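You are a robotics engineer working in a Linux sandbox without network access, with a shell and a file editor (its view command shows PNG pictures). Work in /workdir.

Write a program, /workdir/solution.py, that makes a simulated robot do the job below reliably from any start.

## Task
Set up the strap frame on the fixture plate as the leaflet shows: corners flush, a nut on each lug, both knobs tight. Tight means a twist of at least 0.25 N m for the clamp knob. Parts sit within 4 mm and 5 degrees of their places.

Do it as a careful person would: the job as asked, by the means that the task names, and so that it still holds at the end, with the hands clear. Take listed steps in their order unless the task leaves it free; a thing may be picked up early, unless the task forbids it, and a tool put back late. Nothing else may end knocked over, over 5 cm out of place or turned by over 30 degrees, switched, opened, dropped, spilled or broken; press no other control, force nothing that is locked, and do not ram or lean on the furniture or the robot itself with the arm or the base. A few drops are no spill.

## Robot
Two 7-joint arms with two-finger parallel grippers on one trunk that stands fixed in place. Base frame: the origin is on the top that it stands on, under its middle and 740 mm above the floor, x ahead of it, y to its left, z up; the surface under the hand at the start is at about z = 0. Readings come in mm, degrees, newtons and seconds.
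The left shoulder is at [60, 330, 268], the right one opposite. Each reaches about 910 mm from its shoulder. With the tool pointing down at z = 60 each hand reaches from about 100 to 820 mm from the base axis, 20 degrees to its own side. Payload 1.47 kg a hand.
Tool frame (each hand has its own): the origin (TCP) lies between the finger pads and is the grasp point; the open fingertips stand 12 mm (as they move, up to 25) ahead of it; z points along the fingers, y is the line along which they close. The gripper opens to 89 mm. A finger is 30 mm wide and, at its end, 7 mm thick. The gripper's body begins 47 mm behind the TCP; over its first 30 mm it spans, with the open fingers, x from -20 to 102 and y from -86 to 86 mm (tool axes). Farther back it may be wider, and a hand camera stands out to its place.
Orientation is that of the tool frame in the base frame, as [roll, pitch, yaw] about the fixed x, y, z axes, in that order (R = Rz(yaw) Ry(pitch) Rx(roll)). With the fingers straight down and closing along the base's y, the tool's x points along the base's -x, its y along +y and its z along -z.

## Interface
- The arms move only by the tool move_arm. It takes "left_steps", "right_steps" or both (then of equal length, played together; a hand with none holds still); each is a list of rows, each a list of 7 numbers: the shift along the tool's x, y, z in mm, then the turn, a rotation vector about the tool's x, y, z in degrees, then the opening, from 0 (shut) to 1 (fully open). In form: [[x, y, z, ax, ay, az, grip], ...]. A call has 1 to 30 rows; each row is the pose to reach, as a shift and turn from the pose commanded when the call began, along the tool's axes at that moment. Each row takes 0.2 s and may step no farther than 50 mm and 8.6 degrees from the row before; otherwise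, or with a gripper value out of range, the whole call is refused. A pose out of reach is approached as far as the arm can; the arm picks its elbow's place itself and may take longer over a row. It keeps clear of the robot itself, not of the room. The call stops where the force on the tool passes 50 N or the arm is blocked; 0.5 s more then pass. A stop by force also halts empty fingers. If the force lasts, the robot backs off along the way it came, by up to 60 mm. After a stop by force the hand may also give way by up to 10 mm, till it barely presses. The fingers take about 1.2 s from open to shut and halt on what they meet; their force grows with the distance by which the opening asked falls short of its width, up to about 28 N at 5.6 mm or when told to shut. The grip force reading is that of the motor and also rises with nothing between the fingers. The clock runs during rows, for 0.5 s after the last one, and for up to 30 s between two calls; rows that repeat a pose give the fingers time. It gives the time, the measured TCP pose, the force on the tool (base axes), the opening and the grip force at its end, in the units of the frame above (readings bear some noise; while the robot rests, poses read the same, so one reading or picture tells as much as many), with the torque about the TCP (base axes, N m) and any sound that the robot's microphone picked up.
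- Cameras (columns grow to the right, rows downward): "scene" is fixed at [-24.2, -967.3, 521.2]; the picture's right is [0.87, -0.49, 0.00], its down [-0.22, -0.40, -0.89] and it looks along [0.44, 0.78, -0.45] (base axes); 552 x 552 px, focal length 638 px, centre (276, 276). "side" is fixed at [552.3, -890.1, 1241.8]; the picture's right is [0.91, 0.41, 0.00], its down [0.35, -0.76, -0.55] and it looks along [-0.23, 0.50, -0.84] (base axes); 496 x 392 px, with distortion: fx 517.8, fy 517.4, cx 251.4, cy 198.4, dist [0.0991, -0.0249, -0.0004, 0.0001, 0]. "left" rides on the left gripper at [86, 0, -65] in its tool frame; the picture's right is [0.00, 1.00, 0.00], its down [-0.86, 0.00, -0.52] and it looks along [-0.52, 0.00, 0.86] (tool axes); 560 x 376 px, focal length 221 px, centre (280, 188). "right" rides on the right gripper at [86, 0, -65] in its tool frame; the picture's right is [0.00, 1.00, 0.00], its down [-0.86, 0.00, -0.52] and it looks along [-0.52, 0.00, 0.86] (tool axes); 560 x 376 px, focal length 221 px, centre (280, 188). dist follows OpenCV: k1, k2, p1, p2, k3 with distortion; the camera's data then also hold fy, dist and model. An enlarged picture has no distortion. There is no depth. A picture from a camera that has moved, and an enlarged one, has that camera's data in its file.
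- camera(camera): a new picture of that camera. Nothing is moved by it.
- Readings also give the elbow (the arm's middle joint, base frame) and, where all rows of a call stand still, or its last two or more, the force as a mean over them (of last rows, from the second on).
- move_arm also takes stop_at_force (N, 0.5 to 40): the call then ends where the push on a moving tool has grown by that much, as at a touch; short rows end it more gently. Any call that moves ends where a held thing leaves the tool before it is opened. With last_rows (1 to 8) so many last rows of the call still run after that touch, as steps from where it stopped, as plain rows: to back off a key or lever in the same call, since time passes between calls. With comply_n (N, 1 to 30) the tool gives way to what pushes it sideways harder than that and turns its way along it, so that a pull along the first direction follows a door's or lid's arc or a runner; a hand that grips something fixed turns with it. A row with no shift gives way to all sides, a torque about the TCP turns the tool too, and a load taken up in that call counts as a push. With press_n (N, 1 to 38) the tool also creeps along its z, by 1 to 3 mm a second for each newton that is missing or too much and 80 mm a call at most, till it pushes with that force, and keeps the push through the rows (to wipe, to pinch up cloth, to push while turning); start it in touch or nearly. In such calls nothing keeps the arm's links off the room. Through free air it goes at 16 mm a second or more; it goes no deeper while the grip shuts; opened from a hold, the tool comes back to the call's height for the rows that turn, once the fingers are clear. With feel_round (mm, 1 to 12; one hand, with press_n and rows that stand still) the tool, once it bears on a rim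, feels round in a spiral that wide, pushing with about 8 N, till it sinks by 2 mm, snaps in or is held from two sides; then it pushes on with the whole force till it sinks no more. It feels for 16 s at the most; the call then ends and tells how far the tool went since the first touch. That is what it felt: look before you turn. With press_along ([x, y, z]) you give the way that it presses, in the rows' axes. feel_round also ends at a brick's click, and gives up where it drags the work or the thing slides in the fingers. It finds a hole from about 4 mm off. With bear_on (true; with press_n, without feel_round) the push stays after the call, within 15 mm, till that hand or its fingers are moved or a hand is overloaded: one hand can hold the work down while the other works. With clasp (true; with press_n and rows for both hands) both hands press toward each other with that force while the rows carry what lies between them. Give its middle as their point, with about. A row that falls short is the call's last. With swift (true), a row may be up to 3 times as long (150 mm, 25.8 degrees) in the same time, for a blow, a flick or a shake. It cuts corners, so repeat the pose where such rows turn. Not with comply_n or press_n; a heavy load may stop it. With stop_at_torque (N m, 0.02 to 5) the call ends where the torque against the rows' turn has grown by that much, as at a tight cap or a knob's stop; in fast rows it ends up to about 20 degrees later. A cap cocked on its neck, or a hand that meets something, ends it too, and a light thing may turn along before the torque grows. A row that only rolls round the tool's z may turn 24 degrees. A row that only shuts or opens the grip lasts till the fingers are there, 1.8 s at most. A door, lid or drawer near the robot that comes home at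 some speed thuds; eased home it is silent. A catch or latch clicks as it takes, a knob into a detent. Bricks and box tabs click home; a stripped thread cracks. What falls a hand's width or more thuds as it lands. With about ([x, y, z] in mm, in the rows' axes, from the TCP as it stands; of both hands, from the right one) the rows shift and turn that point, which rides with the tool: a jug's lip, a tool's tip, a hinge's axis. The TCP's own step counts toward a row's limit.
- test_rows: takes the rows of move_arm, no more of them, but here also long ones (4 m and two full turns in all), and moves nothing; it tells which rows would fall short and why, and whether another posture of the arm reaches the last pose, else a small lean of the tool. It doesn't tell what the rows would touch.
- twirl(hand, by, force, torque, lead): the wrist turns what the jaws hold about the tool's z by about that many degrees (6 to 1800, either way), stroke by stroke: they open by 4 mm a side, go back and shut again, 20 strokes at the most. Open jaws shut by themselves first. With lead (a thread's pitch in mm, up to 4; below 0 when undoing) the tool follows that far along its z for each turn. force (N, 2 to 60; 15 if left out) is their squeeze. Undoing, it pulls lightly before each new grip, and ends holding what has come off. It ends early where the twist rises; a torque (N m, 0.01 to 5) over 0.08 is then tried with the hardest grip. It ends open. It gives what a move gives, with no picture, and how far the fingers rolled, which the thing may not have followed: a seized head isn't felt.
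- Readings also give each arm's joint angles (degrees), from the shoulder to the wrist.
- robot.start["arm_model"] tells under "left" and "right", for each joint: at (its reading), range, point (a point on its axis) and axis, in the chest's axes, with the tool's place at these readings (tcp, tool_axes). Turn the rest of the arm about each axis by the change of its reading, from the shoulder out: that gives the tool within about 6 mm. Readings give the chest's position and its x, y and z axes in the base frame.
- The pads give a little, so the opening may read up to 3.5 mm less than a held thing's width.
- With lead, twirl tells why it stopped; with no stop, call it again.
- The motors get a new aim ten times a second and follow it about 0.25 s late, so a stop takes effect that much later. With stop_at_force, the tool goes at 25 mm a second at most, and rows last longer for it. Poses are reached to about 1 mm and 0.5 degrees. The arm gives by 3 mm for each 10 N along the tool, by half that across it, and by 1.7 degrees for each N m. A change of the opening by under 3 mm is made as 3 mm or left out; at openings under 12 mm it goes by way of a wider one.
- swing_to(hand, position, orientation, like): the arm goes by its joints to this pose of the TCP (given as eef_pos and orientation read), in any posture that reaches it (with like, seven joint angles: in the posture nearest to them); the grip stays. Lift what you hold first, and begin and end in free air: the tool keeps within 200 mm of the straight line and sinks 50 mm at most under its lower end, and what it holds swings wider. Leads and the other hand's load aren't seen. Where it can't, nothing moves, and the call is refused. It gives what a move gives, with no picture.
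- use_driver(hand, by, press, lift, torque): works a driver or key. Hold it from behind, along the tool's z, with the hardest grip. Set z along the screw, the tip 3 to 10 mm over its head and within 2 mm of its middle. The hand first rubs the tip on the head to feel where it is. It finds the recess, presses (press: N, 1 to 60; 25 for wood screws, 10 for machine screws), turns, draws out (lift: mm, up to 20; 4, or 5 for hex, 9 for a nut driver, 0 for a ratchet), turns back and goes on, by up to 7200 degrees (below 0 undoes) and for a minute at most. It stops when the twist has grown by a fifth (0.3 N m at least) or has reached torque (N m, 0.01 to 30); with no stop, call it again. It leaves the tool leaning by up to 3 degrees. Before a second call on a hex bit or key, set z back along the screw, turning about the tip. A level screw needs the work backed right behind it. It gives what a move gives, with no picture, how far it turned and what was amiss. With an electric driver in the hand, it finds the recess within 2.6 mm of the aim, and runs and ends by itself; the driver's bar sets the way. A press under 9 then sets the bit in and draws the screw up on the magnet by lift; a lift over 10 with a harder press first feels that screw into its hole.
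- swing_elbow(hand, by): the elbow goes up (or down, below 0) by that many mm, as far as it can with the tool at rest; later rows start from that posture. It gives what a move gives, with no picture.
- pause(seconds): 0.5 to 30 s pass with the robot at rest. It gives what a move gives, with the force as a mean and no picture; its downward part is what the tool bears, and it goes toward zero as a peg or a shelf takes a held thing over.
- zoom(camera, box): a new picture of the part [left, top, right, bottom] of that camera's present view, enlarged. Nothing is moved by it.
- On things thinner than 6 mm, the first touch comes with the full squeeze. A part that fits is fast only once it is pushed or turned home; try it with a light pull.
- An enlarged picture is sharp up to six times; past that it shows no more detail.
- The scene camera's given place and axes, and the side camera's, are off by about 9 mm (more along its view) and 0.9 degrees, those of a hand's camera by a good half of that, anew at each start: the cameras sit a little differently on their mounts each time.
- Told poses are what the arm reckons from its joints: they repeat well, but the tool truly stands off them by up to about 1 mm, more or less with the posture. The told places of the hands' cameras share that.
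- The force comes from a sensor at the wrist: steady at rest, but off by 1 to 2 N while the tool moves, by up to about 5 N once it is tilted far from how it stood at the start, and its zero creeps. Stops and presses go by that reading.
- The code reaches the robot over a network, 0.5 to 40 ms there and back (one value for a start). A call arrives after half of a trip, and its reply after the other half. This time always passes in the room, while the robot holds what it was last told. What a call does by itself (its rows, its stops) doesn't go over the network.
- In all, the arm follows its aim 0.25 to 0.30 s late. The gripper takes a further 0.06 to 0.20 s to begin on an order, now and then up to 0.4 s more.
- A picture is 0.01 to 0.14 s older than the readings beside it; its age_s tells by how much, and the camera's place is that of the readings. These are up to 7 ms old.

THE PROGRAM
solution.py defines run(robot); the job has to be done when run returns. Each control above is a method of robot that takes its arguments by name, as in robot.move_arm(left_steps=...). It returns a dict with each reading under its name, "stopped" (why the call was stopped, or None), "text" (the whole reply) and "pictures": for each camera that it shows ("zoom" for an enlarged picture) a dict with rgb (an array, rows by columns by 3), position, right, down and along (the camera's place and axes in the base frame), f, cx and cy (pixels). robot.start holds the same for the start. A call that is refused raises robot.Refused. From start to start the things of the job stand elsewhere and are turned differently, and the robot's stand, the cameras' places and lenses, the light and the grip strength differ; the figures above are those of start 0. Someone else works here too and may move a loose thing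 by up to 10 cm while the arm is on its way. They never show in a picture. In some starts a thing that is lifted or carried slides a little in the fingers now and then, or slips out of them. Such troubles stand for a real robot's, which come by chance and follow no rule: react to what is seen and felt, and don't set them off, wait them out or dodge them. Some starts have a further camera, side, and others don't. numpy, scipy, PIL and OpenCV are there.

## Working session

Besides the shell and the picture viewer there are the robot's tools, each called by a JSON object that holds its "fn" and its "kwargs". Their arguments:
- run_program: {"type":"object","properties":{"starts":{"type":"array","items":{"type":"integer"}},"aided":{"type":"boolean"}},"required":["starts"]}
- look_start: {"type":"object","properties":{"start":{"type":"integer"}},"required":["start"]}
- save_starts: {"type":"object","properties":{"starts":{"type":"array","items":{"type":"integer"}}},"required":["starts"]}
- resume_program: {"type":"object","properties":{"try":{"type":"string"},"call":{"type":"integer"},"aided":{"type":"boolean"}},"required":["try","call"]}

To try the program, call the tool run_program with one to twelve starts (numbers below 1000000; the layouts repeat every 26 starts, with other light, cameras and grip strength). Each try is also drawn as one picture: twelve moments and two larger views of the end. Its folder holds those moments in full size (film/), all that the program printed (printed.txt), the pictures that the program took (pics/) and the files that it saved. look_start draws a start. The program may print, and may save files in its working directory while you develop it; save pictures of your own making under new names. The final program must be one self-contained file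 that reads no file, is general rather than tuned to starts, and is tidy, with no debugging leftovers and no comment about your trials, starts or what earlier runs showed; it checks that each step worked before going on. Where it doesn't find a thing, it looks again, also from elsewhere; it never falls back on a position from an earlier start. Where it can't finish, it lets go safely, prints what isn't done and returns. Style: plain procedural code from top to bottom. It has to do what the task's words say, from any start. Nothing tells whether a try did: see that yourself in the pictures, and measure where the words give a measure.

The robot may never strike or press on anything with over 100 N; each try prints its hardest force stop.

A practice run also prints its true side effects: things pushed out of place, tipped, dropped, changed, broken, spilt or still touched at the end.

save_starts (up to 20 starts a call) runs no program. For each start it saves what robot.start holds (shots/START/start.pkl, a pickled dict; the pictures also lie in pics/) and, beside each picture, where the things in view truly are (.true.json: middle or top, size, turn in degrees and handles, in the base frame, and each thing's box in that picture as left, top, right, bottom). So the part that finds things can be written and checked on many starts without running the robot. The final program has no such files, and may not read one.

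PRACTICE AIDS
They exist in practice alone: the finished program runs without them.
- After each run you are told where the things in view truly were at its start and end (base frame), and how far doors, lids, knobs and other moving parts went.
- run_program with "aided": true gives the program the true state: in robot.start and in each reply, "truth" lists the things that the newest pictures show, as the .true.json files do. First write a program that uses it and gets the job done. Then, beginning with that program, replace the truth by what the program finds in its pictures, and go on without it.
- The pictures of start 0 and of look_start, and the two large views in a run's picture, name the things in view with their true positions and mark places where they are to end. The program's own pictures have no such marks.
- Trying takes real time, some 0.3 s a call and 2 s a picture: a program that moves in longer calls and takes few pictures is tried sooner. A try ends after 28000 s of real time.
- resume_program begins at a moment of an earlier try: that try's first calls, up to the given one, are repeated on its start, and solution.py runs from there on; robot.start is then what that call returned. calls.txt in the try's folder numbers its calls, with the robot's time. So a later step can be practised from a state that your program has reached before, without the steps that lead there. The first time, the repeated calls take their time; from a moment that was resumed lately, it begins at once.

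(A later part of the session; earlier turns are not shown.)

```bash
cd /workdir && cat dev/p2b_search.py dev/p2c_find.py
```

```text
# ---------------------------------------------------------------- finding things by their edges

BINS = 8
DIRECTIONS = Rotation.random(200, random_state=0).apply((0, 0, 1))


def silhouettes(model):
    """For each of the directions: points spread over the outline that a shape shows from there, and their tangents."""
    if 'silhouettes' not in model:
        picks = []
        for direction in DIRECTIONS:
            keep, weight = edges_from(model['middle'] + 300 * direction, model, 400)
            run = np.cumsum(weight[keep] * norm(np.cross(model['along'][keep], direction), axis=1))
            picks.append(keep[np.searchsorted(run, run[-1] * (np.arange(36) + 0.5) / 36)])
        model['silhouettes'] = np.float32((model['point'] - model['middle'])[picks]), np.float32(model['along'][picks])
    return model['silhouettes']


def bin_of(x, y):
    return np.rint(np.arctan2(y, x) * (BINS / np.pi)).astype(int) % BINS


def stray_edges(view, others):
    """For each direction and pixel: how strong an edge runs there that none of the known things accounts for."""
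    image = cv2.GaussianBlur(view['rgb'].astype(np.float32), (0, 0), 1.0)
    slopes = [cv2.Sobel(image, -1, *order, scale=0.25) / (cv2.blur(image.mean(2), (9, 9))[..., None] + 25)
              for order in ((1, 0), (0, 1))]
    contrasts = []
    for angle in np.arange(BINS) * np.pi / BINS:
        slope = slopes[1] * np.float32(np.cos(angle)) - slopes[0] * np.float32(np.sin(angle))
        contrasts.append(np.sqrt(slope.mean(2) ** 2 + 3 * slope.var(2)))
    known, fingers = np.zeros((BINS, *image.shape[:2]), np.uint8), finger_mask(view)
    _, uv, normal, _ = known_edges(view, others)
    for place, tangent in zip(uv, normal[:, ::-1] * (1, -1)):
        ends = np.int32([place - 3 * tangent, place + 3 * tangent]).tolist()
        for layer in bin_of(*tangent) + np.arange(-1, 2):
            cv2.line(known[layer % BINS], *ends, 1, 8)
    layers = []
    for k in range(BINS):
        strength = np.maximum(contrasts[k] - contrasts[k - BINS // 2] - 0.015, 0) * (known[k] == 0) * ~fingers
        layers.append(np.uint8(255 * strength / (strength + 0.06)))
    return layers


def spread_out(layers, reach):
    """Edge layers widened by so many pixels, less what chance would give in their neighbourhood."""
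    disc = cv2.getStructuringElement(cv2.MORPH_ELLIPSE, (2 * reach + 1,) * 2)
    wide = [cv2.GaussianBlur(cv2.dilate(layer, disc), (0, 0), reach / 2) for layer in layers]
    return np.array([np.int8(np.int16(layer) // 2 - cv2.blur(layer, (12 * reach,) * 2) // 3) for layer in wide])


def edge_match(view, layers, model, axes, middles):
    """For many poses, from 0 to 1, how well the shape's outline meets the edge layers; NaN if it is out of view."""
    back = np.float32(inv(view['eye']))
    sights = np.einsum('nji,nj->ni', axes, np.float32(view['eye'][:3, 3]) - middles)
    facing = (sights @ np.float32(DIRECTIONS.T)).argmax(1)
    turned = (back[:3, :3] @ axes).transpose(0, 2, 1)
    points, tangents = (values[facing] @ turned for values in silhouettes(model))
    points += apply(back, middles)[:, None]
    rays = points[..., :2] / np.maximum(points[..., 2:], 1)
    u, v = (np.int32(view['centre'][k] + np.float32(view['f']) * rays[..., k]) for k in range(2))
    inside = (u >= 0) & (u < view['size'][0]) & (v >= 0) & (v < view['size'][1])
    bins = bin_of(*(tangents[..., k] - rays[..., k] * tangents[..., 2] for k in range(2)))
    return np.where(inside.mean(1) > 0.6, (layers[bins, v * inside, u * inside] * inside).mean(1) / 127, np.nan)


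def come_to_rest(model, axes, places, ground, rng):
    """Tips shapes over places on the ground till their middles are as low as can be. Gives their axes and middles."""
    xs, ys, heights = ground
    skin = model['skin'] - model['middle']
    skin = np.float32(skin[np.unique(np.rint(skin / max(5, model['radius'] / 9)), axis=0, return_index=True)[1]]).T
    axes, cells = np.float32(axes), np.float32((places - (xs[0], ys[0])) / CELL + 0.5)

    def height(axes, cells):
        i, j = (np.int32(axes[:, k] @ skin / CELL + cells[:, k, None]) for k in range(2))
        under = heights.take(i * len(ys) + j, mode='clip')
        return (under - axes[:, 2] @ skin).max(1)

    z = height(axes, cells)
    for angle in (32, 22, 15, 10, 7, 4, 2):
        first = rng.uniform(0, 2 * np.pi)
        for side in first + np.arange(5) * 0.8 * np.pi:
            tipped = np.float32(turn((angle * np.cos(side), angle * np.sin(side), 0))) @ axes
            lower = height(tipped, cells)
            better = lower < z - 0.2
            axes[better], z[better] = tipped[better], lower[better]
    return axes, np.float32(np.column_stack([places, z]))


def edge_proposals(views, kind, region, others, count):
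    """The poses, however they lean, at which a kind's outline best meets the edges that nothing else accounts for."""
    model, rng = SHAPES[kind], np.random.default_rng(0)
    xs, ys = (np.arange(low - 110, high + 110, CELL) for low, high in region)
    ground = xs, ys, relief([other for other in others if other['kind'] != 'clutter'], xs, ys)
    layers = [spread_out(stray_edges(view, others), 3) for view in views]

    grid = np.stack(np.broadcast_arrays(xs[:, None], ys, ground[2] + 8), axis=2)
    stir = mean_seen([looked_up(view, np.maximum(layer.max(0), 0), grid) for view, layer in zip(views, layers)])
    stir = (cv2.GaussianBlur(stir, (0, 0), 4) ** 2 * (ground[2] < 100))[55:-55, 55:-55].ravel() + 1e-9
    places = grid[55:-55, 55:-55, :2].reshape(-1, 2)[rng.choice(len(stir), 60000, p=stir / stir.sum())]
    odds = np.array([1 + way.period * model['radius'] / 400 for way in WAYS[kind]])
    ways = np.array([way.pose[:3, :3] for way in WAYS[kind]])[rng.choice(len(odds), len(places), p=odds / odds.sum())]
    axes = turn(np.outer(rng.uniform(0, 360, len(places)), (0, 0, 1))) @ ways

    for survivors, children in ((400, 40), (100, 60), (count, 0)):
        batches = [come_to_rest(model, axes[k:k + 4000], places[k:k + 4000], ground, rng)
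                   for k in range(0, len(axes), 4000)]
        scores = np.hstack([[edge_match(view, layer, model, *batch) for view, layer in zip(views, layers)]
                            for batch in batches])
        scores = np.nansum(scores, 0) / (np.isfinite(scores).sum(0) + 1)
        axes, middles = (np.concatenate(part)[np.argsort(-scores)] for part in zip(*batches))
        spots = np.column_stack([middles[:, :2] / 10, 1.5 * np.abs(axes[:, 2, 2])])
        best = np.sort(np.unique(np.rint(spots), axis=0, return_index=True)[1])[:survivors]
        if not children:
            return [pose(middles[k], Rotation.from_matrix(axes[k]).as_matrix()) @ pose(-model['middle']) for k in best]
        best = np.repeat(best, children)
        places = middles[best, :2] + rng.normal(0, 2.5, (len(best), 2))
        axes = turn(np.outer(rng.normal(0, min(12, 200 / model['radius']), len(best)), (0, 0, 1))) @ axes[best]


# ---------------------------------------------------------------- finding things

def best_views(views, thing, others, count=4):
    """The views that show a thing largest and most nearly whole."""
    skin = skin_points(thing)
    skin = skin[::len(skin) // 40 + 1]
    worth = np.array([in_sight(view, skin, others).mean() ** 2 * view['f']
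                      / norm(view['eye'][:3, 3] - middle_of(thing)) for view in views])
    return [views[k] for k in np.argsort(-worth)[:count] if worth[k] > 0.1 * worth.max()]


def rating(views, thing, others):
    """From 0 to 1, how sure it is that a thing lies as its pose says."""
    views = best_views(views, thing, others)
    if not views or overlaps(thing, others):
        return 0.0
    colour = ramp(colour_share(views, thing, others), -0.1, 0.4)
    return own_share(views, thing, others) * colour * (1 if len(views) > 1 else 0.7)


def examine(views, kind, T, others):
    """Fits a kind near a pose, lying level or leaning on something, and tells how sure that is."""
    thing, radius = dict(kind=kind, pose=T, sure=0.0), SHAPES[kind]['radius']
    views = best_views(views, thing, others)
    if not views:
        return thing
    thing['pose'], share = fit(views, kind, T, (6, 6, 0, 0, 0, min(25, 500 / radius)), others)
    if kind == 'knob' and 5 < lean(T) < 175:
        thing['pose'], share = fit(views, kind, thing['pose'], (2, 2, 2, 0, 0, 30), others, thing['pose'][:3, :3])
    thing['sure'] = rating(views, thing, others)
    if len(views) > 1 and share > 0.2 and thing['sure'] < 0.8:
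        sway = min(22, 500 / radius)
        leaning = dict(kind=kind, pose=fit(views, kind, thing['pose'], (4, 4, 6, sway, sway, sway / 2), others,
                                           rounds=5)[0])
        skin = skin_points(leaning)
        propped = any(depth_in(other, skin).max() > -2.5 for other in near(leaning, others, 5))
        leaning['sure'] = rating(views, leaning, others) - (0.07 if propped else 0.22)
        changed = abs(lean(leaning['pose']) - lean(T)) > 2 or abs(middle_of(leaning) - middle_of(thing))[2] > 2.5
        if changed and skin[:, 2].min() > -2 and leaning['sure'] > thing['sure']:
            return leaning
    return thing


def surest(views, candidates, count, others):
    """Up to so many of the candidates, each of which is sure even where the ones before it are there."""
    found = []
    while len(found) < count:
        candidates = [thing for thing in candidates if thing['sure'] > 0.3]
        if not candidates:
            break
        found.append(max(candidates, key=lambda thing: thing['sure']))
        candidates = [dict(thing, sure=min(thing['sure'], rating(views, thing, others + found)))
                      if near(thing, found, 40) else thing for thing in without(candidates, *found)]
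    return found


def find(views, kind, count, others, region, guesses=()):
    """Up to so many things of a kind, the surest first: at the guessed poses, by its colour in each way
    that it can lie, and at last by its edges alone."""
    searches = [partial(proposals, views, kind, way, region, others, count + 3) for way in WAYS[kind]]
    searches += [partial(edge_proposals, views, kind, region, others, count + 7)] * (kind in HOLDS)
    candidates, found = [examine(views, kind, T, others) for T in guesses], []
    for search in searches:
        for T in search():
            thing = examine(views, kind, T, others)
            candidates.append(dict(thing, sure=thing['sure'] - 0.04 * (lean(T) > 3)))
        found = surest(views, candidates, count, others)
        if sum(thing['sure'] > 0.62 for thing in found) == count:
            break
    return found


def spot_plate(view):
    """The plate's rough pose: a blue-grey slab with the yellow stripe along its front. None if it is not seen."""
    xs, ys = (np.arange(low, high, CELL) for low, high in BENCH)
    slab = np.nan_to_num(from_above([view], 'any', xs, ys, PLATE_TOP)[0], nan=0.5)
    yellow, brown = (np.nan_to_num(from_above([view], colour, xs, ys, PLATE_TOP)[0]) for colour in ('brass', 'wood'))
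    slab, yellow = slab * (1 - brown), cv2.dilate(yellow, np.ones((5, 5), np.uint8))
    candidates = []
    for yaw in range(0, 360, 4):
        inside, ring = footprint('plate', flat(0, 0, 0, yaw), -1)
        score = filtered(slab, inside - 0.8 * ring)
        for x, y in apply(flat(0, 0, 0, yaw), [(-95, y, 0) for y in range(-135, 136, 30)])[:, :2] / CELL:
            score += 0.05 * np.roll(yellow, (-round(x), -round(y)), (0, 1))
        i, j = np.unravel_index(score.argmax(), score.shape)
        candidates.append((score.max(), xs[i], ys[j], yaw))
    _, x, y, yaw = max(candidates)
    T, _ = fit([view], 'plate', flat(x, y, PLATE_TOP, yaw), (12, 12, 18, 0, 0, 4))
    tipped, share = fit([view], 'plate', T, (3, 3, 3, 1.2, 1.2, 1.2), rounds=2)
    return flat(*tipped[:2, 3], PLATE_TOP, heading(tipped[:, 0])) if share > 0.45 else None


def find_leaflet(views, plate, others):
    """The leaflet's easel, looked for all over the space behind the plate."""
    fits = []
    for x in range(160, 380, 45):
        for y in range(-150, 151, 60):
            T = plate @ flat(x, y, -PLATE_TOP)
            fits.append(fit(best_views(views, dict(kind='leaflet', pose=T), ()), 'leaflet', T,
                            (30, 40, 0, 0, 0, 10), others, rounds=5))
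    T, share = max(fits, key=lambda found: found[1])
    return [dict(kind='leaflet', pose=T)] if share > 0.45 else []


def find_clutter(views, known, region):
    """Posts that fill whatever else stands on the bench: space where no view sees through to the bare top."""
    xs, ys = (np.arange(low, high, 12.0) for low, high in region)
    solid = cv2.dilate(relief(known, xs, ys), np.ones((3, 3), np.uint8)) == 0
    tops = np.zeros(solid.shape, np.float32)
    for z in range(30, 120, 15):
        bare = from_above(views, 'table', xs, ys, z)
        grid = np.stack(np.broadcast_arrays(xs[:, None], ys, z), axis=2)
        for view, cells in zip(views, bare):
            cells[~in_sight(view, grid.reshape(-1, 3), known).reshape(solid.shape)] = np.nan
        filled = np.isfinite(bare).any(0) & (np.nan_to_num(bare).max(0) < 0.5)
        solid = binary_opening(solid & (filled | binary_closing(filled, np.ones((3, 3)))), np.ones((4, 4)))
        tops[binary_dilation(solid)] = z + 15
    return [dict(kind='clutter', pose=flat(xs[i], ys[j], tops[i, j])) for i, j in np.argwhere(tops)]
```

```bash
cd /workdir && cat dev/p3_arm.py
```

```text
# ---------------------------------------------------------------- the arms' reach and room

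SIDES = {'left': 1, 'right': -1}
FULL_OPENING = 89
HIGH = 150


def chain(hand, angles):
    """For rows of joint angles: the tool's poses, and a point and the axis of each joint."""
    model, n = job.robot.start['arm_model'][hand], len(angles)
    axes, place = np.tile(np.eye(3), (n, 1, 1)), np.tile(job.robot.start['chest position'], (n, 1))
    points, hinges = [], []
    for point, hinge, change in zip(np.array(model['point']), np.array(model['axis']), (angles - model['at']).T):
        points.append(axes @ point + place)
        hinges.append(axes @ hinge)
        axes = axes @ turn(np.outer(change, hinge / norm(hinge)))
        place = points[-1] - axes @ point
    poses = np.tile(np.eye(4), (n, 1, 1))
    poses[:, :3, :3], poses[:, :3, 3] = axes @ np.transpose(model['tool_axes']), axes @ model['tcp'] + place
    return poses, np.stack(points, 1), np.stack(hinges, 1)


def shoulder(hand):
    return np.add(job.robot.start['chest position'], job.robot.start['arm_model'][hand]['point'][0])


def postures(hand, poses, seeds=None):
    """Joint angles with the elbow up for tool poses, and how far each keeps from its ends (below 0: out of reach)."""
    model, poses = job.robot.start['arm_model'][hand], np.array(poses)
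    low, high = (np.array(model['range']) + (4, -4)).T
    angles = seeds
    if seeds is None:
        angles = np.tile((0.0, -10, 0, 50, 0, 60, 0), (len(poses), 1))
        angles[:, 0] = heading((poses[:, :3, 3] - 150 * poses[:, :3, 2] - shoulder(hand)).T) * model['axis'][0][2]
        reached, _, hinges = chain(hand, angles)
        have, want = reached[:, :3, 1], poses[:, :3, 1]
        angles[:, 6] = heading(((have * want).sum(1), (np.cross(have, want) * hinges[:, 6]).sum(1)))
    for k in range(45):
        reached, points, hinges = chain(hand, angles)
        miss = np.hstack([(poses - reached)[:, :3, 3] / 300,
                          np.radians(rotvec_of(poses[:, :3, :3] @ reached[:, :3, :3].transpose(0, 2, 1)))])
        rates = np.concatenate([np.cross(hinges, reached[:, None, :3, 3] - points) / 300, hinges], 2)
        solve = rates @ inv(rates.transpose(0, 2, 1) @ rates + 1e-3 * np.eye(6))
        ease = 0.3 * (np.clip(angles, low + 15, high - 15) - angles) - angles * (0, 0, 0.15, 0, 0.05, 0, 0)
        ease = np.radians(ease) * (k < 35)
        step = np.degrees(np.einsum('nij,nj->ni', solve, miss - np.einsum('nij,ni->nj', rates, ease)) + ease)
        angles = np.clip(angles + step / np.maximum(1, np.abs(step).max(1, keepdims=True) / 15), low, high)
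    room = np.minimum(angles - low, high - angles).min(1)
    return angles, np.where((norm(miss, axis=1) < 0.003) & links_clear(hand, reached, points), room, -1)


def links_clear(hand, poses, points):
    """Whether the forearm, the wrist and the camera keep off the bench, the other arm and the tall things."""
    wrist = [points[:, 6], poses[:, :3] @ (0, 0, -260, 1)]
    links = np.concatenate([np.linspace(points[:, 3], points[:, 4], 6), wrist])
    other, = (shoulder(name)[:2] for name in SIDES if name != hand)
    clear = ((links[..., 2] > 110) & (norm((links[..., :2] - other) / (210, 165), axis=2) > 1)).all(0)
    clear &= norm(((poses @ job.lens[hand]['mount'][:, 3])[:, :2] - other) / (160, 125), axis=1) > 1
    for thing in job.things:
        if thing['kind'] in ('leaflet', 'stand', 'wall'):
            clear &= (depth_in(thing, links) < -65).all(0)
    return clear


def all_but(*left_out):
    return without(job.things, *left_out)


def obstacles(*left_out):
    points = np.vstack([skin_points(thing) for thing in all_but(*left_out)])
    return by_y(points[points[:, 2] > 1])


def clearance(T, boxes, points, bench=0):
    """The least distance of boxes that ride on a pose from points, sorted by y, and from the bench, up to 30."""
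    boxes = np.array(boxes)
    middles, halves = boxes.mean(1), (boxes[:, 1] - boxes[:, 0]) / 2
    centres, spans = apply(T, middles), halves @ np.abs(T[:3, :3].T)
    low, high = (centres - spans).min(0), (centres + spans).max(0)
    least = min(30, low[2] - bench)
    if least > 0:
        points = points[slice(*np.searchsorted(points[:, 1], (low[1] - least, high[1] + least)))]
        local = apply(inv(T), points[((points > low - least) & (points < high + least)).all(1)])
        local = local[((local > boxes.min((0, 1)) - least) & (local < boxes.max((0, 1)) + least)).all(1)]
        outside = np.maximum(np.abs(local - middles[:, None]) - halves[:, None], 0)
        least = min(least, np.sqrt(np.einsum('ijk,ijk->ij', outside, outside).min(initial=1e6)))
    return least


def hand_room(hand, T, points):
    """The clearance of a hand at a pose, with its present opening and with what it holds."""
    width = job.reading[hand + '_grip_width']
    room = clearance(T, finger_boxes(width, width) + BODY_BOXES, points)
    if job.held:
        room = min(room, clearance(T @ job.held['in_hand'], [SHAPES[job.held['kind']]['bounds']], points))
    return room


# ---------------------------------------------------------------- moving

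def call(control, **arguments):
    reply = getattr(job.robot, control)(**arguments)
    job.reading.update(reply)
    return reply


def tool(hand):
    axes = Rotation.from_euler('xyz', job.reading[hand + '_orientation'], degrees=True).as_matrix()
    return pose(job.reading[hand + '_eef_pos'], axes)


def over(hand, T):
    return tool(hand)[2, 3] - T[2, 3]


def rows_through(hand, poses, step=45):
    rows, last = [], job.aim[hand]
    for T in poses:
        shift, twist = (T - last)[:3, 3], rotvec_of(T[:3, :3] @ last[:3, :3].T)
        n = int(max(norm(shift) / step, norm(twist) / 8)) + 1
        for part in np.arange(1, n + 1) / n:
            row = inv(job.aim[hand]) @ pose(last[:3, 3] + part * shift, turn(part * twist) @ last[:3, :3])
            rows.append([*row[:3, 3], *rotvec_of(row[:3, :3]), job.opening[hand] / FULL_OPENING])
        last = T
    return {hand + '_steps': np.array(rows).tolist()}


def settle(hand, T, reply):
    """Notes where a move has left the hand and checks that it still has its load. Tells whether it got there."""
    distance, angle = apart(tool(hand), T)
    arrived = not reply['stopped'] and distance < 2.5 and angle < 2
    job.aim[hand] = T if arrived else tool(hand)
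    if job.held:
        job.held['pose'] = tool(hand) @ job.held['in_hand']
        if job.reading[hand + '_grip_width'] < max(job.held['width'] - 4.5, 0.6) or 'left the' in str(reply['stopped']):
            load, job.held = job.held, None
            load['sure'] = 0
            raise Trouble(f"the {load['kind']} has slipped out of the fingers")
    return arrived


def move(hand, *poses, step=45, **options):
    return settle(hand, poses[-1], call('move_arm', **rows_through(hand, poses, step), **options))


def feel(hand, T, force):
    """Goes slowly to a pose, or till the hand or its load touches something."""
    start, way = job.aim[hand][:3, 3], (T - job.aim[hand])[:3, 3]
    arrived = move(hand, T, step=max(2.5, norm(way) / 25), stop_at_force=force)
    if not arrived:
        job.aim[hand] = pose(start + way * ((tool(hand)[:3, 3] - start) @ way) / (way @ way), T[:3, :3])
    return arrived


def centre_on(hand, T):
    """Takes out what the joints fall short of a pose, sideways."""
    for _ in range(3):
        miss = (T - tool(hand))[:2, 3]
        if norm(miss) < 0.45 or not feel(hand, flat(*miss) @ job.aim[hand], 6):
            return


def set_grip(hand, width):
    job.opening[hand] = min(width, FULL_OPENING)
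    move(hand, job.aim[hand])


def swing(hand, T, angles):
    orientation = Rotation.from_matrix(T[:3, :3]).as_euler('xyz', degrees=True)
    reply = call('swing_to', hand=hand, position=T[:3, 3].tolist(), orientation=orientation.tolist(),
                 like=angles.tolist())
    call('pause', seconds=0.5)
    return settle(hand, T, reply)


def clear_swing(hand, start, end, points):
    """Poses and joint angles along a swing between two postures. None if something is in its way."""
    path = np.linspace(start, end, 12 * (int(abs(end[0] - start[0]) / 65) + 1) + 1)
    poses, joints, _ = chain(hand, path)
    fouls = ~links_clear(hand, poses, joints)
    if fouls[fouls.argmin():].any():
        return None
    gaps = [hand_room(hand, P, points) for P in poses]
    if min(gaps) < min(22, gaps[0] - 3, gaps[-1] - 3) or min(gaps[2:]) <= 0:
        return None
    return list(zip(poses[12:-1:12], path[12:-1:12]))


def aloft(hand, T, part):
    """The pose that lies this part of the way from T to the open space over the bench, fingers down."""
    out = (np.clip(T[0, 3], 290, 400), T[1, 3]) - shoulder(hand)[:2]
    place = (*shoulder(hand)[:2] + out / norm(out) * np.clip(norm(out), 320, 540), 350)
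    righting = np.degrees(np.cross(T[:3, 2], (0, 0, -1)))
    return pose(T[:3, 3] + part * (place - T[:3, 3]), turn(part * righting) @ T[:3, :3])


def route_to(hand, T, by_open_space):
    """The poses and joint angles of the fewest swings that take a hand to a pose. None if there is no way."""
    here, points, legs = tool(hand), obstacles(job.held), {}
    out = T[:2, 3] + here[:2, 3] - 2 * shoulder(hand)[:2]
    stops = [here, raised(here, 90), aloft(hand, here, 0.45), aloft(hand, here, 1),
             pose((*shoulder(hand)[:2] + 380 * out / norm(out), 350), hand_axes(heading(out) + 180, 0)),
             aloft(hand, T, 1), aloft(hand, T, 0.45), raised(T, 90), T]
    angles, room = postures(hand, stops)
    angles[0] = job.reading[hand + '_joint angles']

    def leg(a, b):
        if (a, b) not in legs:
            legs[a, b] = clear_swing(hand, angles[a], angles[b], points) if min(room[b], room[8]) >= 0 else None
        return legs[a, b]

    for between in (picked for n in range(6) for picked in combinations(range(1, 8), n)):
        route = list(zip((0, *between), (*between, 8)))
        if (not by_open_space or {3, 5} <= set(between)) and all(leg(a, b) is not None for a, b in route):
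            return [stop for a, b in route for stop in leg(a, b) + [(stops[b], angles[b])]]
    return None


def travel(hand, T):
    """Takes a hand through free air to a pose. Tells whether it got there."""
    for by_open_space in (False, True):
        route = route_to(hand, T, by_open_space)
        try:
            return bool(route) and all(swing(hand, *stop) for stop in route)
        except job.robot.Refused:
            continue
    return False


def overhead(T):
    """The pose in free air from which a hand comes down to T."""
    rise, back = max(0, HIGH - T[2, 3]), -T[:2, 2]
    return flat(*back * 0.6 * rise * min(1, 0.5 / max(norm(back), 0.01))) @ backed(T, rise)


def rise(hand):
    """Straight up off the work, then on into free air."""
    T = job.aim[hand]
    if T[2, 3] < 120:
        move(hand, backed(T, min(50, HIGH - T[2, 3])), overhead(T), step=25)


def park(hand):
    rise(hand)
    set_grip(hand, 0)
    side = SIDES[hand]
    rest = pose(shoulder(hand) + (0, side * 440, -8), hand_axes(-10 * side, 0))
    if not (travel(hand, rest) or travel(hand, rest)):
        raise Trouble(f'the {hand} arm has no way to its rest')


def use(hand):
    """Gives this hand the bench; the other one waits at its side."""
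    for other in job.out - {hand}:
        park(other)
    job.out = {hand}


# ---------------------------------------------------------------- looking

def zoom(hand, corners):
    return job.robot.zoom(camera=hand, box=[float(value) for value in corners])['pictures']['zoom']


def view_of(hand, picture):
    return make_view(picture, hand, tool(hand), job.reading[hand + '_grip_width'])


def wide_view(hand):
    return view_of(hand, zoom(hand, (0, 0, *job.lens[hand]['size'])))


def panorama(hand):
    """The whole view at twice the size, joined from four enlarged pictures."""
    wide, (w, h) = wide_view(hand)['rgb'], job.lens[hand]['size'] // 2
    corners = [(x, y) for y in (0, h) for x in (0, w)]
    pictures = [zoom(hand, (x, y, x + w, y + h)) for x, y in corners]
    tiles = [cv2.convertScaleAbs(picture['rgb'], alpha=wide[y:y + h, x:x + w].mean() / picture['rgb'].mean())
             for picture, (x, y) in zip(pictures, corners)]
    return view_of(hand, dict(pictures[0], rgb=np.vstack([np.hstack(tiles[:2]), np.hstack(tiles[2:])])))


def close_view(hand, thing, margin=8):
    """An enlarged picture of a thing and the margin round it."""
    lens = dict(job.lens[hand], eye=tool(hand) @ job.lens[hand]['mount'] @ job.camera_fix[hand])
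    corners = apply(thing['pose'], SHAPES[thing['kind']]['corners'])
    uv = pixels(lens, box(*np.transpose([corners.min(0) - margin, corners.max(0) + margin])))
    low, high = np.clip(uv.min(0), 0, lens['size']), np.clip(uv.max(0), 0, lens['size'])
    half = lens['size'] / 2 * np.clip(((high - low) / lens['size']).max(), 0.2, 1)
    middle = np.clip((low + high) / 2, half, lens['size'] - half)
    return view_of(hand, zoom(hand, (*middle - half, *middle + half)))


def look_from(hand, eye, yaw, tilt):
    """Brings the camera to a place, or to the nearest one that it can take. Tells whether it got there."""
    out = np.subtract(eye[:2], shoulder(hand)[:2])
    poses, points = [], obstacles()
    for lift, least in ((0, 250), (0, 330), (70, 330)):
        for aside in (0, 20, -20, 40, -40):
            axes = hand_axes(yaw + aside, tilt)
            place = (*shoulder(hand)[:2] + out / norm(out) * max(norm(out), least), eye[2] + lift)
            poses.append(pose(place - axes @ job.lens[hand]['mount'][:3, 3], axes))
    usable = [T for T, room in zip(poses, postures(hand, poses)[1])
              if room > 6 and T[2, 3] > 120 and hand_room(hand, T, points) > 25]
    return any(travel(hand, T) for T in usable[:3])


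def look_round(hand, point, distance, take, stops=((45, 25), (140, 5), (225, 22), (310, 5))):
    """Views of a point from several sides."""
    use(hand)
    rise(hand)
    set_grip(hand, 0)
    views = []
    for side, tilt in stops:
        yaw = heading(point - shoulder(hand)) + side
        if look_from(hand, point - distance * hand_axes(yaw, tilt) @ (-0.42, 0, 0.91), yaw, tilt):
            views.append(take(hand))
    return views


def look_over_side(hand, aside=0):
    """Views of this hand's half of the bench."""
    use(hand)
    rise(hand)
    set_grip(hand, 0)
    views, middle = [], job.things[0]['pose'][1, 3]
    for x, y, yaw, tilt in ((300, 170, 0, 38), (300, 470, 0, 38), (450, 440, 180, 27), (400, 160, 180, 27)):
        if look_from(hand, (x, middle + SIDES[hand] * (y - aside), 400), yaw + aside, tilt):
            views.append(panorama(hand))
    return views
```

```bash
cd /workdir && sed -n 1,400p dev/p4_job.py
```

```text
# ---------------------------------------------------------------- taking stock

def parts():
    return [thing for thing in job.things if thing['kind'] in HOLDS]


def loose(kind=None):
    return [thing for thing in parts() if 'step' not in thing and kind in (None, thing['kind'])]


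def missing(kind):
    return sum(step[0] == kind for step in PLAN) - sum(thing['kind'] == kind for thing in job.things)


def plate_pose():
    return job.things[0]['pose']


def on_plate(thing, margin=15):
    return (np.abs(apply(inv(plate_pose()), middle_of(thing))[:2]) < (100 + margin, 150 + margin)).all()


def open_steps():
    return [step for step in range(len(PLAN)) if not any(thing.get('step') == step for thing in job.things)]


def nearest_twin(thing, goal):
    return min(twins(thing['kind'], goal), key=lambda T: apart(T, thing['pose'])[1])


def misfit(thing, goal):
    """How far a part is from a goal and, unless it is round, by what angle."""
    distance, angle = apart(thing['pose'], nearest_twin(thing, goal))
    return distance, angle * (thing['kind'] in MOVABLE)


def nearly_home(thing, goal):
    """Whether a part is on its seat, or a knob on its stud, so that it need not be lifted."""
    kind, shift = thing['kind'], (thing['pose'] - goal)[:3, 3]
    if kind == 'knob':
        return norm(shift[:2]) < 5 and lean(thing['pose']) < 12
    close = np.less(misfit(thing, goal), (12, 9)).all() if 'tube' in kind else norm(shift[:2]) < 4
    return close and -3 < shift[2] < (12 if kind == 'nut' else 2.5) and lean(thing['pose']) < 3


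def home_of(thing):
    """The open step at whose place a loose part nearly is. None if there is none."""
    return next((step for step in open_steps()
                 if PLAN[step][0] == thing['kind'] and nearly_home(thing, plate_pose() @ PLAN[step][1])), None)


def get_ready(robot):
    job.__dict__.update(robot=robot, reading=dict(robot.start), held=None, out=set(SIDES), refused=[], mishaps=[],
                        camera_fix={hand: np.eye(4) for hand in SIDES}, opening=dict.fromkeys(SIDES, 0), surveys=0,
                        shaken=False, unfound=0, bare=None, table_tint={}, plate={}, lens={},
                        things=[dict(kind='stand', pose=flat(0, 0))])
    job.aim = {hand: tool(hand) for hand in SIDES}
    for hand in SIDES:
        view = view_of(hand, robot.start['pictures'][hand])
        job.lens[hand] = dict(f=view['f'], centre=view['centre'], size=view['size'],
                              mount=inv(tool(hand)) @ view['told'])
        job.things.append(dict(kind='column', pose=flat(*shoulder(hand)[:2])))
    for hand in SIDES:
        move(hand, raised(job.aim[hand], max(1, 330 - job.aim[hand][2, 3])))


def find_plate():
    for hand, eye, yaw in (('left', (330, 20, 480), 0), ('right', (330, -150, 480), -20),
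                           ('left', (400, 250, 480), 180), ('right', (400, -250, 480), 180)):
        use(hand)
        if look_from(hand, eye, yaw, 25):
            view = wide_view(hand)
            learn_table_tint(view)
            plate = spot_plate(view)
            if plate is not None:
                job.things[:0] = [dict(kind=kind, pose=plate) for kind in ('plate', 'plate fittings', 'wall')]
                return
    raise Trouble('the fixture plate is not to be seen')


def first_survey():
    """Calibrates both cameras on the plate and finds what stands on the bench."""
    views = []
    for hand in sorted(SIDES, key=lambda hand: hand not in job.out):
        plate = plate_pose()
        far = look_over_side(hand)
        if not far:
            raise Trouble(f'the {hand} camera cannot be brought over the bench')
        learn_table_tint(far[0])
        if not views:
            job.things += find_leaflet(far, plate, job.things)
        job.plate[hand] = calibrate(look_round(hand, plate[:3, 3], 215, wide_view) + far, plate)
        job.things[0]['pose'] = job.things[1]['pose'] = np.mean(list(job.plate.values()), axis=0)
        views += far
    job.things = [thing for thing in job.things if thing['kind'] != 'leaflet']
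    job.things += find_leaflet(views, plate_pose(), job.things)
    for kind in ('rack', 'rail'):
        job.things += find(views, kind, 1, job.things, around(plate_pose()[:3, 3], 440))
    map_bench(views)


def plate_seen(hand, views):
    """The plate's pose as this hand sees it now; that takes out the arm's own error."""
    T, share = fit(views, 'plate', job.plate[hand], (2, 2, 1.5, 0.3, 0.3, 0.4), job.things[1:], rounds=2)
    return T if share > 0.4 else job.plate[hand]


def inspect(views, thing, goal, reach):
    """The pose at which views show a part, at or near its place, and the share of its outline that they show."""
    kind = thing['kind']
    if 'tube' in kind:
        trials = [(goal, (r, r, 0, 0, 0, 100 * r / SHAPES[kind]['radius'])) for r in {2, reach}]
    else:
        yaws = (0, 20, -20) if WAYS[kind][0].period == 60 else (0,)
        trials = [(goal @ flat(0, 0, 0, yaw), (0.7, 0.7, 5, 0, 0, min(10, 3 * reach))) for yaw in yaws]
    return max((fit(views, kind, *trial, all_but(thing)) for trial in trials), key=lambda found: found[1])


def within(thing, region):
    return all(low < value < high for value, (low, high) in zip(middle_of(thing), region))


def still_there(views, thing, plate):
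    """Checks a part against new views and notes where it is now. A fitted one that has shifted is loose again."""
    others, skin = all_but(thing), skin_points(thing)[::5]
    views = [view for view in best_views(views, thing, others) if in_sight(view, skin, others).mean() > 0.35]
    if len(views) < 2:
        return True
    if 'step' not in thing:
        thing.update(examine(views, thing['kind'], thing['pose'], others))
        return thing['sure'] > 0.3
    goal = plate @ PLAN[thing['step']][1]
    seen = dict(thing, pose=inspect(views, thing, goal, 8)[0])
    sure = own_share(views, seen, others)
    if sure > 0.25 and np.greater(misfit(seen, goal), (2.7, 3.5)).any():
        del thing['step']
        thing.update(pose=seen['pose'], sure=sure, checked=sure > 0.45 and nearly_home(seen, goal))
    return sure > 0.12


def add_missing(views, region, last_seen):
    """Looks for the parts that are not on the list: where they were, where they fit, and all over a region."""
    for kind in (kind for kind in WAYS if kind in HOLDS and missing(kind)):
        seats = [place for name, place in PLAN if name == kind]
        if 'pin' in kind:
            seats = [flat(x, y, seats[0][2, 3]) for x, y in HOLES]
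        guesses = [dict(kind=kind, pose=plate_pose() @ place) for place in seats] + list(last_seen)
        guesses = [thing['pose'] for thing in guesses if thing['kind'] == kind and within(thing, region)
                   and colour_share(views, thing, job.things) > 0.2]
        job.things += find(views, kind, missing(kind), job.things, region, guesses)


def take_stock(views, region, last_seen=()):
    """Brings the list of the parts in a region up to date."""
    if not views:
        raise Trouble('no camera can be brought to look at the work')
    listed, closest = [thing for thing in parts() if within(thing, region)], best_views(views, job.things[0], ())
    plate = plate_seen(closest[0]['hand'], closest) if closest else plate_pose()
    add_missing(views, region, last_seen)
    while gone := [thing for thing in listed if not still_there(views, thing, plate)]:
        job.things, listed, last_seen = all_but(*gone), without(listed, *gone), [*last_seen, *gone]
        add_missing(views, region, last_seen)


def map_bench(views):
    """Finds all loose parts anew, what else stands on the bench, and where it is bare."""
    last_seen = loose()
    job.things = [thing for thing in all_but(*last_seen) if thing['kind'] != 'clutter']
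    take_stock(views, (BENCH[0], around(plate_pose()[:3, 3], 750 if job.surveys else 600)[1]), last_seen)
    job.things += find_clutter(views, job.things, (BENCH[0], around(plate_pose()[:3, 3], 600)[1]))
    xs, ys = (np.arange(low, high, 5.0) for low, high in BENCH)
    job.bare = np.nan_to_num(from_above(views, 'table', xs, ys, 0)).max(0) > 0.5


def nearest_hand(point):
    return min(SIDES, key=lambda hand: abs(norm((point - shoulder(hand))[:2]) - 380) - 80 * (hand in job.out))


def look_round_plate():
    middle = plate_pose()[:3, 3]
    return look_round(nearest_hand(middle), middle, 240, panorama)


def survey():
    """Looks over the whole bench again, from other places than before."""
    job.surveys += 1
    hands = sorted(SIDES, key=lambda hand: hand not in job.out)
    views = [view for hand in hands for view in look_over_side(hand, (0, 35, -35)[job.surveys % 3])]
    map_bench(views + look_round_plate())
    job.unfound = len(PLAN) - len(parts())


def review():
    """Makes sure that the fitted parts are still in their places."""
    if len(open_steps()) < len(PLAN):
        take_stock(look_round_plate(), around(plate_pose()[:3, 3], 240))
    job.shaken = False


def look_for(thing, reach):
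    """Takes stock of what is within reach of a thing's last place."""
    point, job.things = np.array((*middle_of(thing)[:2], 10)), all_but(thing)
    views = look_round(nearest_hand(point), point, 200 + 0.6 * reach, panorama)
    if len(views) > 1 or not thing['sure']:
        take_stock(views, around(point, reach + SHAPES[thing['kind']]['radius']), [thing])
    else:
        job.things.append(thing)
    for other in loose():
        if reach < 100 and within(other, around(point, reach)):
            other['checked'] = True


def doubtful(thing):
    return not thing.get('checked') and (thing['sure'] < 0.5 or lean(thing['pose']) > 1 or on_plate(thing))


def mishaps_at(thing):
    return sum(norm((T[:3, 3] - middle_of(thing))[:2]) < SHAPES[thing['kind']]['radius'] + 15 for T in job.mishaps)


def choose(step):
    """The loose part to take for a step. A doubtful one gets a closer look, a missing one a new survey."""
    kind, surveys = PLAN[step][0], 0
    for _ in range(12):
        thing = max((thing for thing in loose(kind) if home_of(thing) in (None, step)), default=None,
                    key=lambda thing: 3 * (home_of(thing) == step) + on_plate(thing) + min(thing['sure'], 0.6)
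                    + thing['sure'] / 100 - lean(thing['pose']) / 500 - 0.2 * mishaps_at(thing))
        if not thing and surveys == 2:
            break
        if not thing or mishaps_at(thing) % 4 == 3 and not surveys:
            survey()
            surveys += 1
        elif doubtful(thing):
            look_for(thing, 40)
        else:
            return thing
    raise Hopeless(f'no {kind} is to be found')


# ---------------------------------------------------------------- planning a grip

def spaced(axis, offsets, height):
    return [(0, 0, height) + side * offset * axis for offset in offsets for side in (1, -1)[:1 + (offset > 0)]]


# For each kind, the ways to hold it, the best first: the line on which the fingers close, its width there,
# how far the tips may reach past the point that they take, and such points.
X, Y, Z = np.eye(3)
HOLDS = {
    'stop pin': [(Y, 25, (11, 7, 4), spaced(Z, (0, 7), 28)), (Z, 42, (9, 4), [21 * Z])],
    'locating pin': [(Y, 8, (10, 6, 2.5), spaced(Z, (0, 6), 32)), (Y, 15.7, (6, 3), [8 * Z]),
                     (turn((0, 9.7, 0)) @ Z, 48.5, (4, 2), [24 * Z - 2 * X])],
    'long tube': [(Y, 25, (7, 2, -4, -7.5), spaced(X, (0, 22, 44, 66, 85), 12.5))],
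    'short tube': [(Y, 25, (7, 2, -4, -7.5), spaced(X, (0, 13, 26), 12.5)), (X, 72, (9, 2), [12.5 * Z]),
                   (Z, 25, (7, 2), spaced(X, (0, 26), 12.5))],
    'lug': [(X, 58, (4.5, 3, 1.5), spaced(Y, (0, 12), 3)), (Y, 40, (4.5, 3, 1.5), spaced(X, (0, 18), 3)),
            (Z, 6, (6, 3), spaced(X, (21,), 3) + spaced(Y, (13,), 3))],
    'nut': [(Y, 17, (2.4, 1.2, 4.2), [4.5 * Z]), (X, 19.6, (4.2, 2), [4.5 * Z]), (Z, 9, (7, 3), [4.5 * Z])],
    'bar': [(Y, 22, (4.2, 1.5, -1), spaced(X, (0, 18, 36, 50), 5)), (Z, 10, (8, 3), spaced(X, (0, 25, 50), 5))],
    'washer': [(Y, 28, (4.5, 2.3, 1.2), [2.5 * Z]), (Z, 5, (6, 3), [2.5 * Z + 9 * X])],
    'knob': [(Y, 39, (9, 4), [20 * Z]), (Y, 18.8, (6, 3), [6 * Z]), (Z, 27.5, (8, 4), [14 * Z])],
}
RELEASES = np.array([hand_axes(0, tilt) @ turn((roll, 0, 0)) for roll in (0, 35, -35) for tilt in range(-42, 63)])


def twins(kind, T):
    """The poses in which a kind is the same to the fingers as in T."""
    if WAYS[kind][0].period > 1 and kind != 'knob':
        return [T @ flat(0, 0, 0, yaw) for yaw in range(0, 360, WAYS[kind][0].period)]
    first = heading(T[2, :2]) if lean(T) % 180 > 5 else 0
    return [T @ flat(0, 0, 0, first + yaw) for yaw in range(0, 360, 15)]


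def downward(options, grip, weight):
    """Of a thing's (cost, pose) options, those at which the hand comes from above, with the cost of its lean."""
    tools = np.array([T for _, T in options]).reshape(-1, 4, 4) @ grip
    leans, rolls = lean(-tools), np.abs(tools[:, 2, 1])
    return [(options[k][0] + weight * (leans[k] + 60 * rolls[k]), options[k][1])
            for k in np.flatnonzero((leans < 66) & (rolls < 0.6) & (tools[:, 2, 0] > -0.8))]


def aims(thing):
    """The ways in which a hand can meet a thing as it lies, the best first."""
    starts, found = [(0, T) for T in twins(thing['kind'], thing['pose'])], []
    for rank, (line, width, depths, points) in enumerate(HOLDS[thing['kind']]):
        for axes in [turn(side * 90 * np.cross(Y, line)) for side in (1, -1)[:1 + (line[2] > 0)]]:
            for point in points:
                for tilt in range(-180, 180, 6):
                    grip = pose(point, axes @ hand_axes(0, tilt)) @ flat(0, 0, -finger_reach(width))
                    picks = downward(starts, grip, 1 / 15)
                    if picks:
                        found.append(SimpleNamespace(cost=1.5 * rank + norm(point - points[0]) / 18, grip=grip,
                                                     width=width, depths=depths, picks=picks))
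    return sorted(found, key=lambda aim: aim.cost + min(cost for cost, _ in aim.picks))


def grips(kind, aim, shifts):
    """Tool poses in a kind's own frame, with the thing deeper or shallower and more or less off the pads' middle."""
    fingers, own = finger_boxes(aim.width + 2.6, aim.width + 14), by_y(SHAPES[kind]['skin'])
    for cost, shift, depth in sorted((0.5 * k + (shift / 8) ** 2, shift, depth)
                                     for shift in shifts for k, depth in enumerate(aim.depths)):
        grip = aim.grip @ flat(shift, 0, depth)
        if clearance(grip, fingers, own, -np.inf) > 0 and clearance(grip, BODY_BOXES, own, -np.inf) > 4:
            yield cost, grip


def room_at(at, width, points):
    """The cost of coming down to a pose and how far the fingers can open there. None if there is no room."""
    for cost, gap in ((0, 7), (0.6, 3.5)):
        fingers = finger_boxes(width, width + 2 * gap)
        for height in (1.6, 12, 30, 50, None):
            P = backed(at, height) if height else overhead(at)
            finger_room = clearance(P, fingers, points)
            body_room = clearance(P, BODY_BOXES, points) if finger_room >= 1.5 else 0
            if body_room < 6:
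                break
            cost += 0.5 / finger_room + 2 * (1 / body_room - 1 / 30)
        else:
            return cost, width + 2 * gap
    return None


def roomiest(options, grip, width, points, hovers=(0,)):
    """The best option at which the hand has room, if need be with the thing hovering over it. Or None."""
    best = None
    for cost, T in sorted(options, key=lambda option: option[0]):
        if best and cost > best.cost - 0.7:
            break
        for hover in hovers:
            room = room_at(raised(T, hover) @ grip, width, points)
            if room:
                if not best or cost + room[0] + hover / 8 < best.cost:
                    best = SimpleNamespace(cost=cost + room[0] + hover / 8, pose=T, hover=hover, opening=room[1])
                break
    return best


def reachable(hand, options, grip):
    """The options that the arm can come down to, with the arm's strain added to their cost."""
    options = [(cost, T) for cost, T in options
               if not any(who == hand and np.less(apart(T @ grip, P), (25, 14)).all() for who, P in job.refused)]
    if not options:
        return []
    poses = np.array([T @ grip for _, T in options])
    above, room_above = postures(hand, [overhead(P) for P in poses])
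    below, room = postures(hand, poses, above)
    room, reach = np.minimum(room, room_above), norm(poses[:, :2, 3] - shoulder(hand)[:2], axis=1)
    strain = ramp(room, 25, 5) + ramp(reach, 450, 750)
    strain += np.abs(above[:, 6]) / 900 + np.abs(below[:, [2, 4]]).sum(1) / 120
    failures = np.array([sum(np.less(apart(P, failed), (15, 20)).all() for failed in job.mishaps) for P in poses])
    usable = (room > 3) & (failures < 3)
    return [(cost + extra, T) for (cost, T), extra, fine in zip(options, strain + 2 * failures, usable) if fine]


def plan_move(thing, goals_for, centred=False):
    """The best hand and grip to take a thing and set it at one of the goals. None if there is none."""
    points, best = obstacles(thing), None
    for aim in aims(thing):
        if best and aim.cost + min(cost for cost, _ in aim.picks) > best.cost - 1.5:
            break
        goals = {hand: downward(goals_for(hand, aim.grip), aim.grip, 1 / 30) for hand in SIDES}
        if not any(goals.values()) or centred and not (aim.cost == 0 and lean(-aim.grip) < 1):
            continue
        variants = list(grips(thing['kind'], aim, (0,) if centred else (0, 5, -5, 9, -9, 12, -12)))
        if not any(room_at(T @ grip, aim.width, points) for _, grip in variants for _, T in aim.picks):
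            continue
        for hand in SIDES:
            picks = goals[hand] and reachable(hand, aim.picks, variants[0][1])
            places = picks and reachable(hand, goals[hand], variants[0][1])
            for extra, grip in variants if places else ():
                cost = aim.cost + extra + 0.2 * (hand not in job.out)
                if best and cost + min(cost for cost, _ in picks) > best.cost - 0.8:
                    break
                pick = roomiest(picks, grip, aim.width, points)
                place = pick and roomiest(places, grip, aim.width, points, (0, 2.5))
                if place and (not best or cost + pick.cost + place.cost < best.cost):
                    best = SimpleNamespace(cost=cost + pick.cost + place.cost, hand=hand, grip=grip,
                                           width=aim.width, pick=pick, place=place)
    return best


def free_spots(thing, hand):
    """Bare places on the bench that are handy for an arm, and not far from a thing or from the plate."""
    xs, ys = (np.arange(low, high, 5.0) for low, high in BENCH)
    room = 5 * cv2.distanceTransform(np.uint8(job.bare & (relief(all_but(thing), xs, ys) == 0)), cv2.DIST_L2, 5)
    away, reach, from_plate = (np.hypot(xs[:, None] - x, ys - y)
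                               for x, y, _ in (middle_of(thing), shoulder(hand), plate_pose()[:3, 3]))
    worth = (np.minimum(room, SHAPES[thing['kind']]['radius'] + 60) - 0.04 * (away + from_plate)
             - 0.4 * np.abs(reach - np.clip(reach, 340, 540)) - 0.5 * np.maximum(130 - xs, 0)[:, None])
    worth, spots = np.float32(np.where((room < 35) | (from_plate > 470) | (away < 50), -np.inf, worth)), []
    for T in job.mishaps:
        worth[np.hypot(xs[:, None] - T[0, 3], ys - T[1, 3]) < 50] -= 30
    while len(spots) < 4 and np.isfinite(worth.max()):
        i, j = np.unravel_index(worth.argmax(), worth.shape)
        spots.append((0.02 * (100 - worth[i, j]), xs[i], ys[j]))
        cv2.circle(worth, (int(j), int(i)), 18, -np.inf, -1)
    return spots
```

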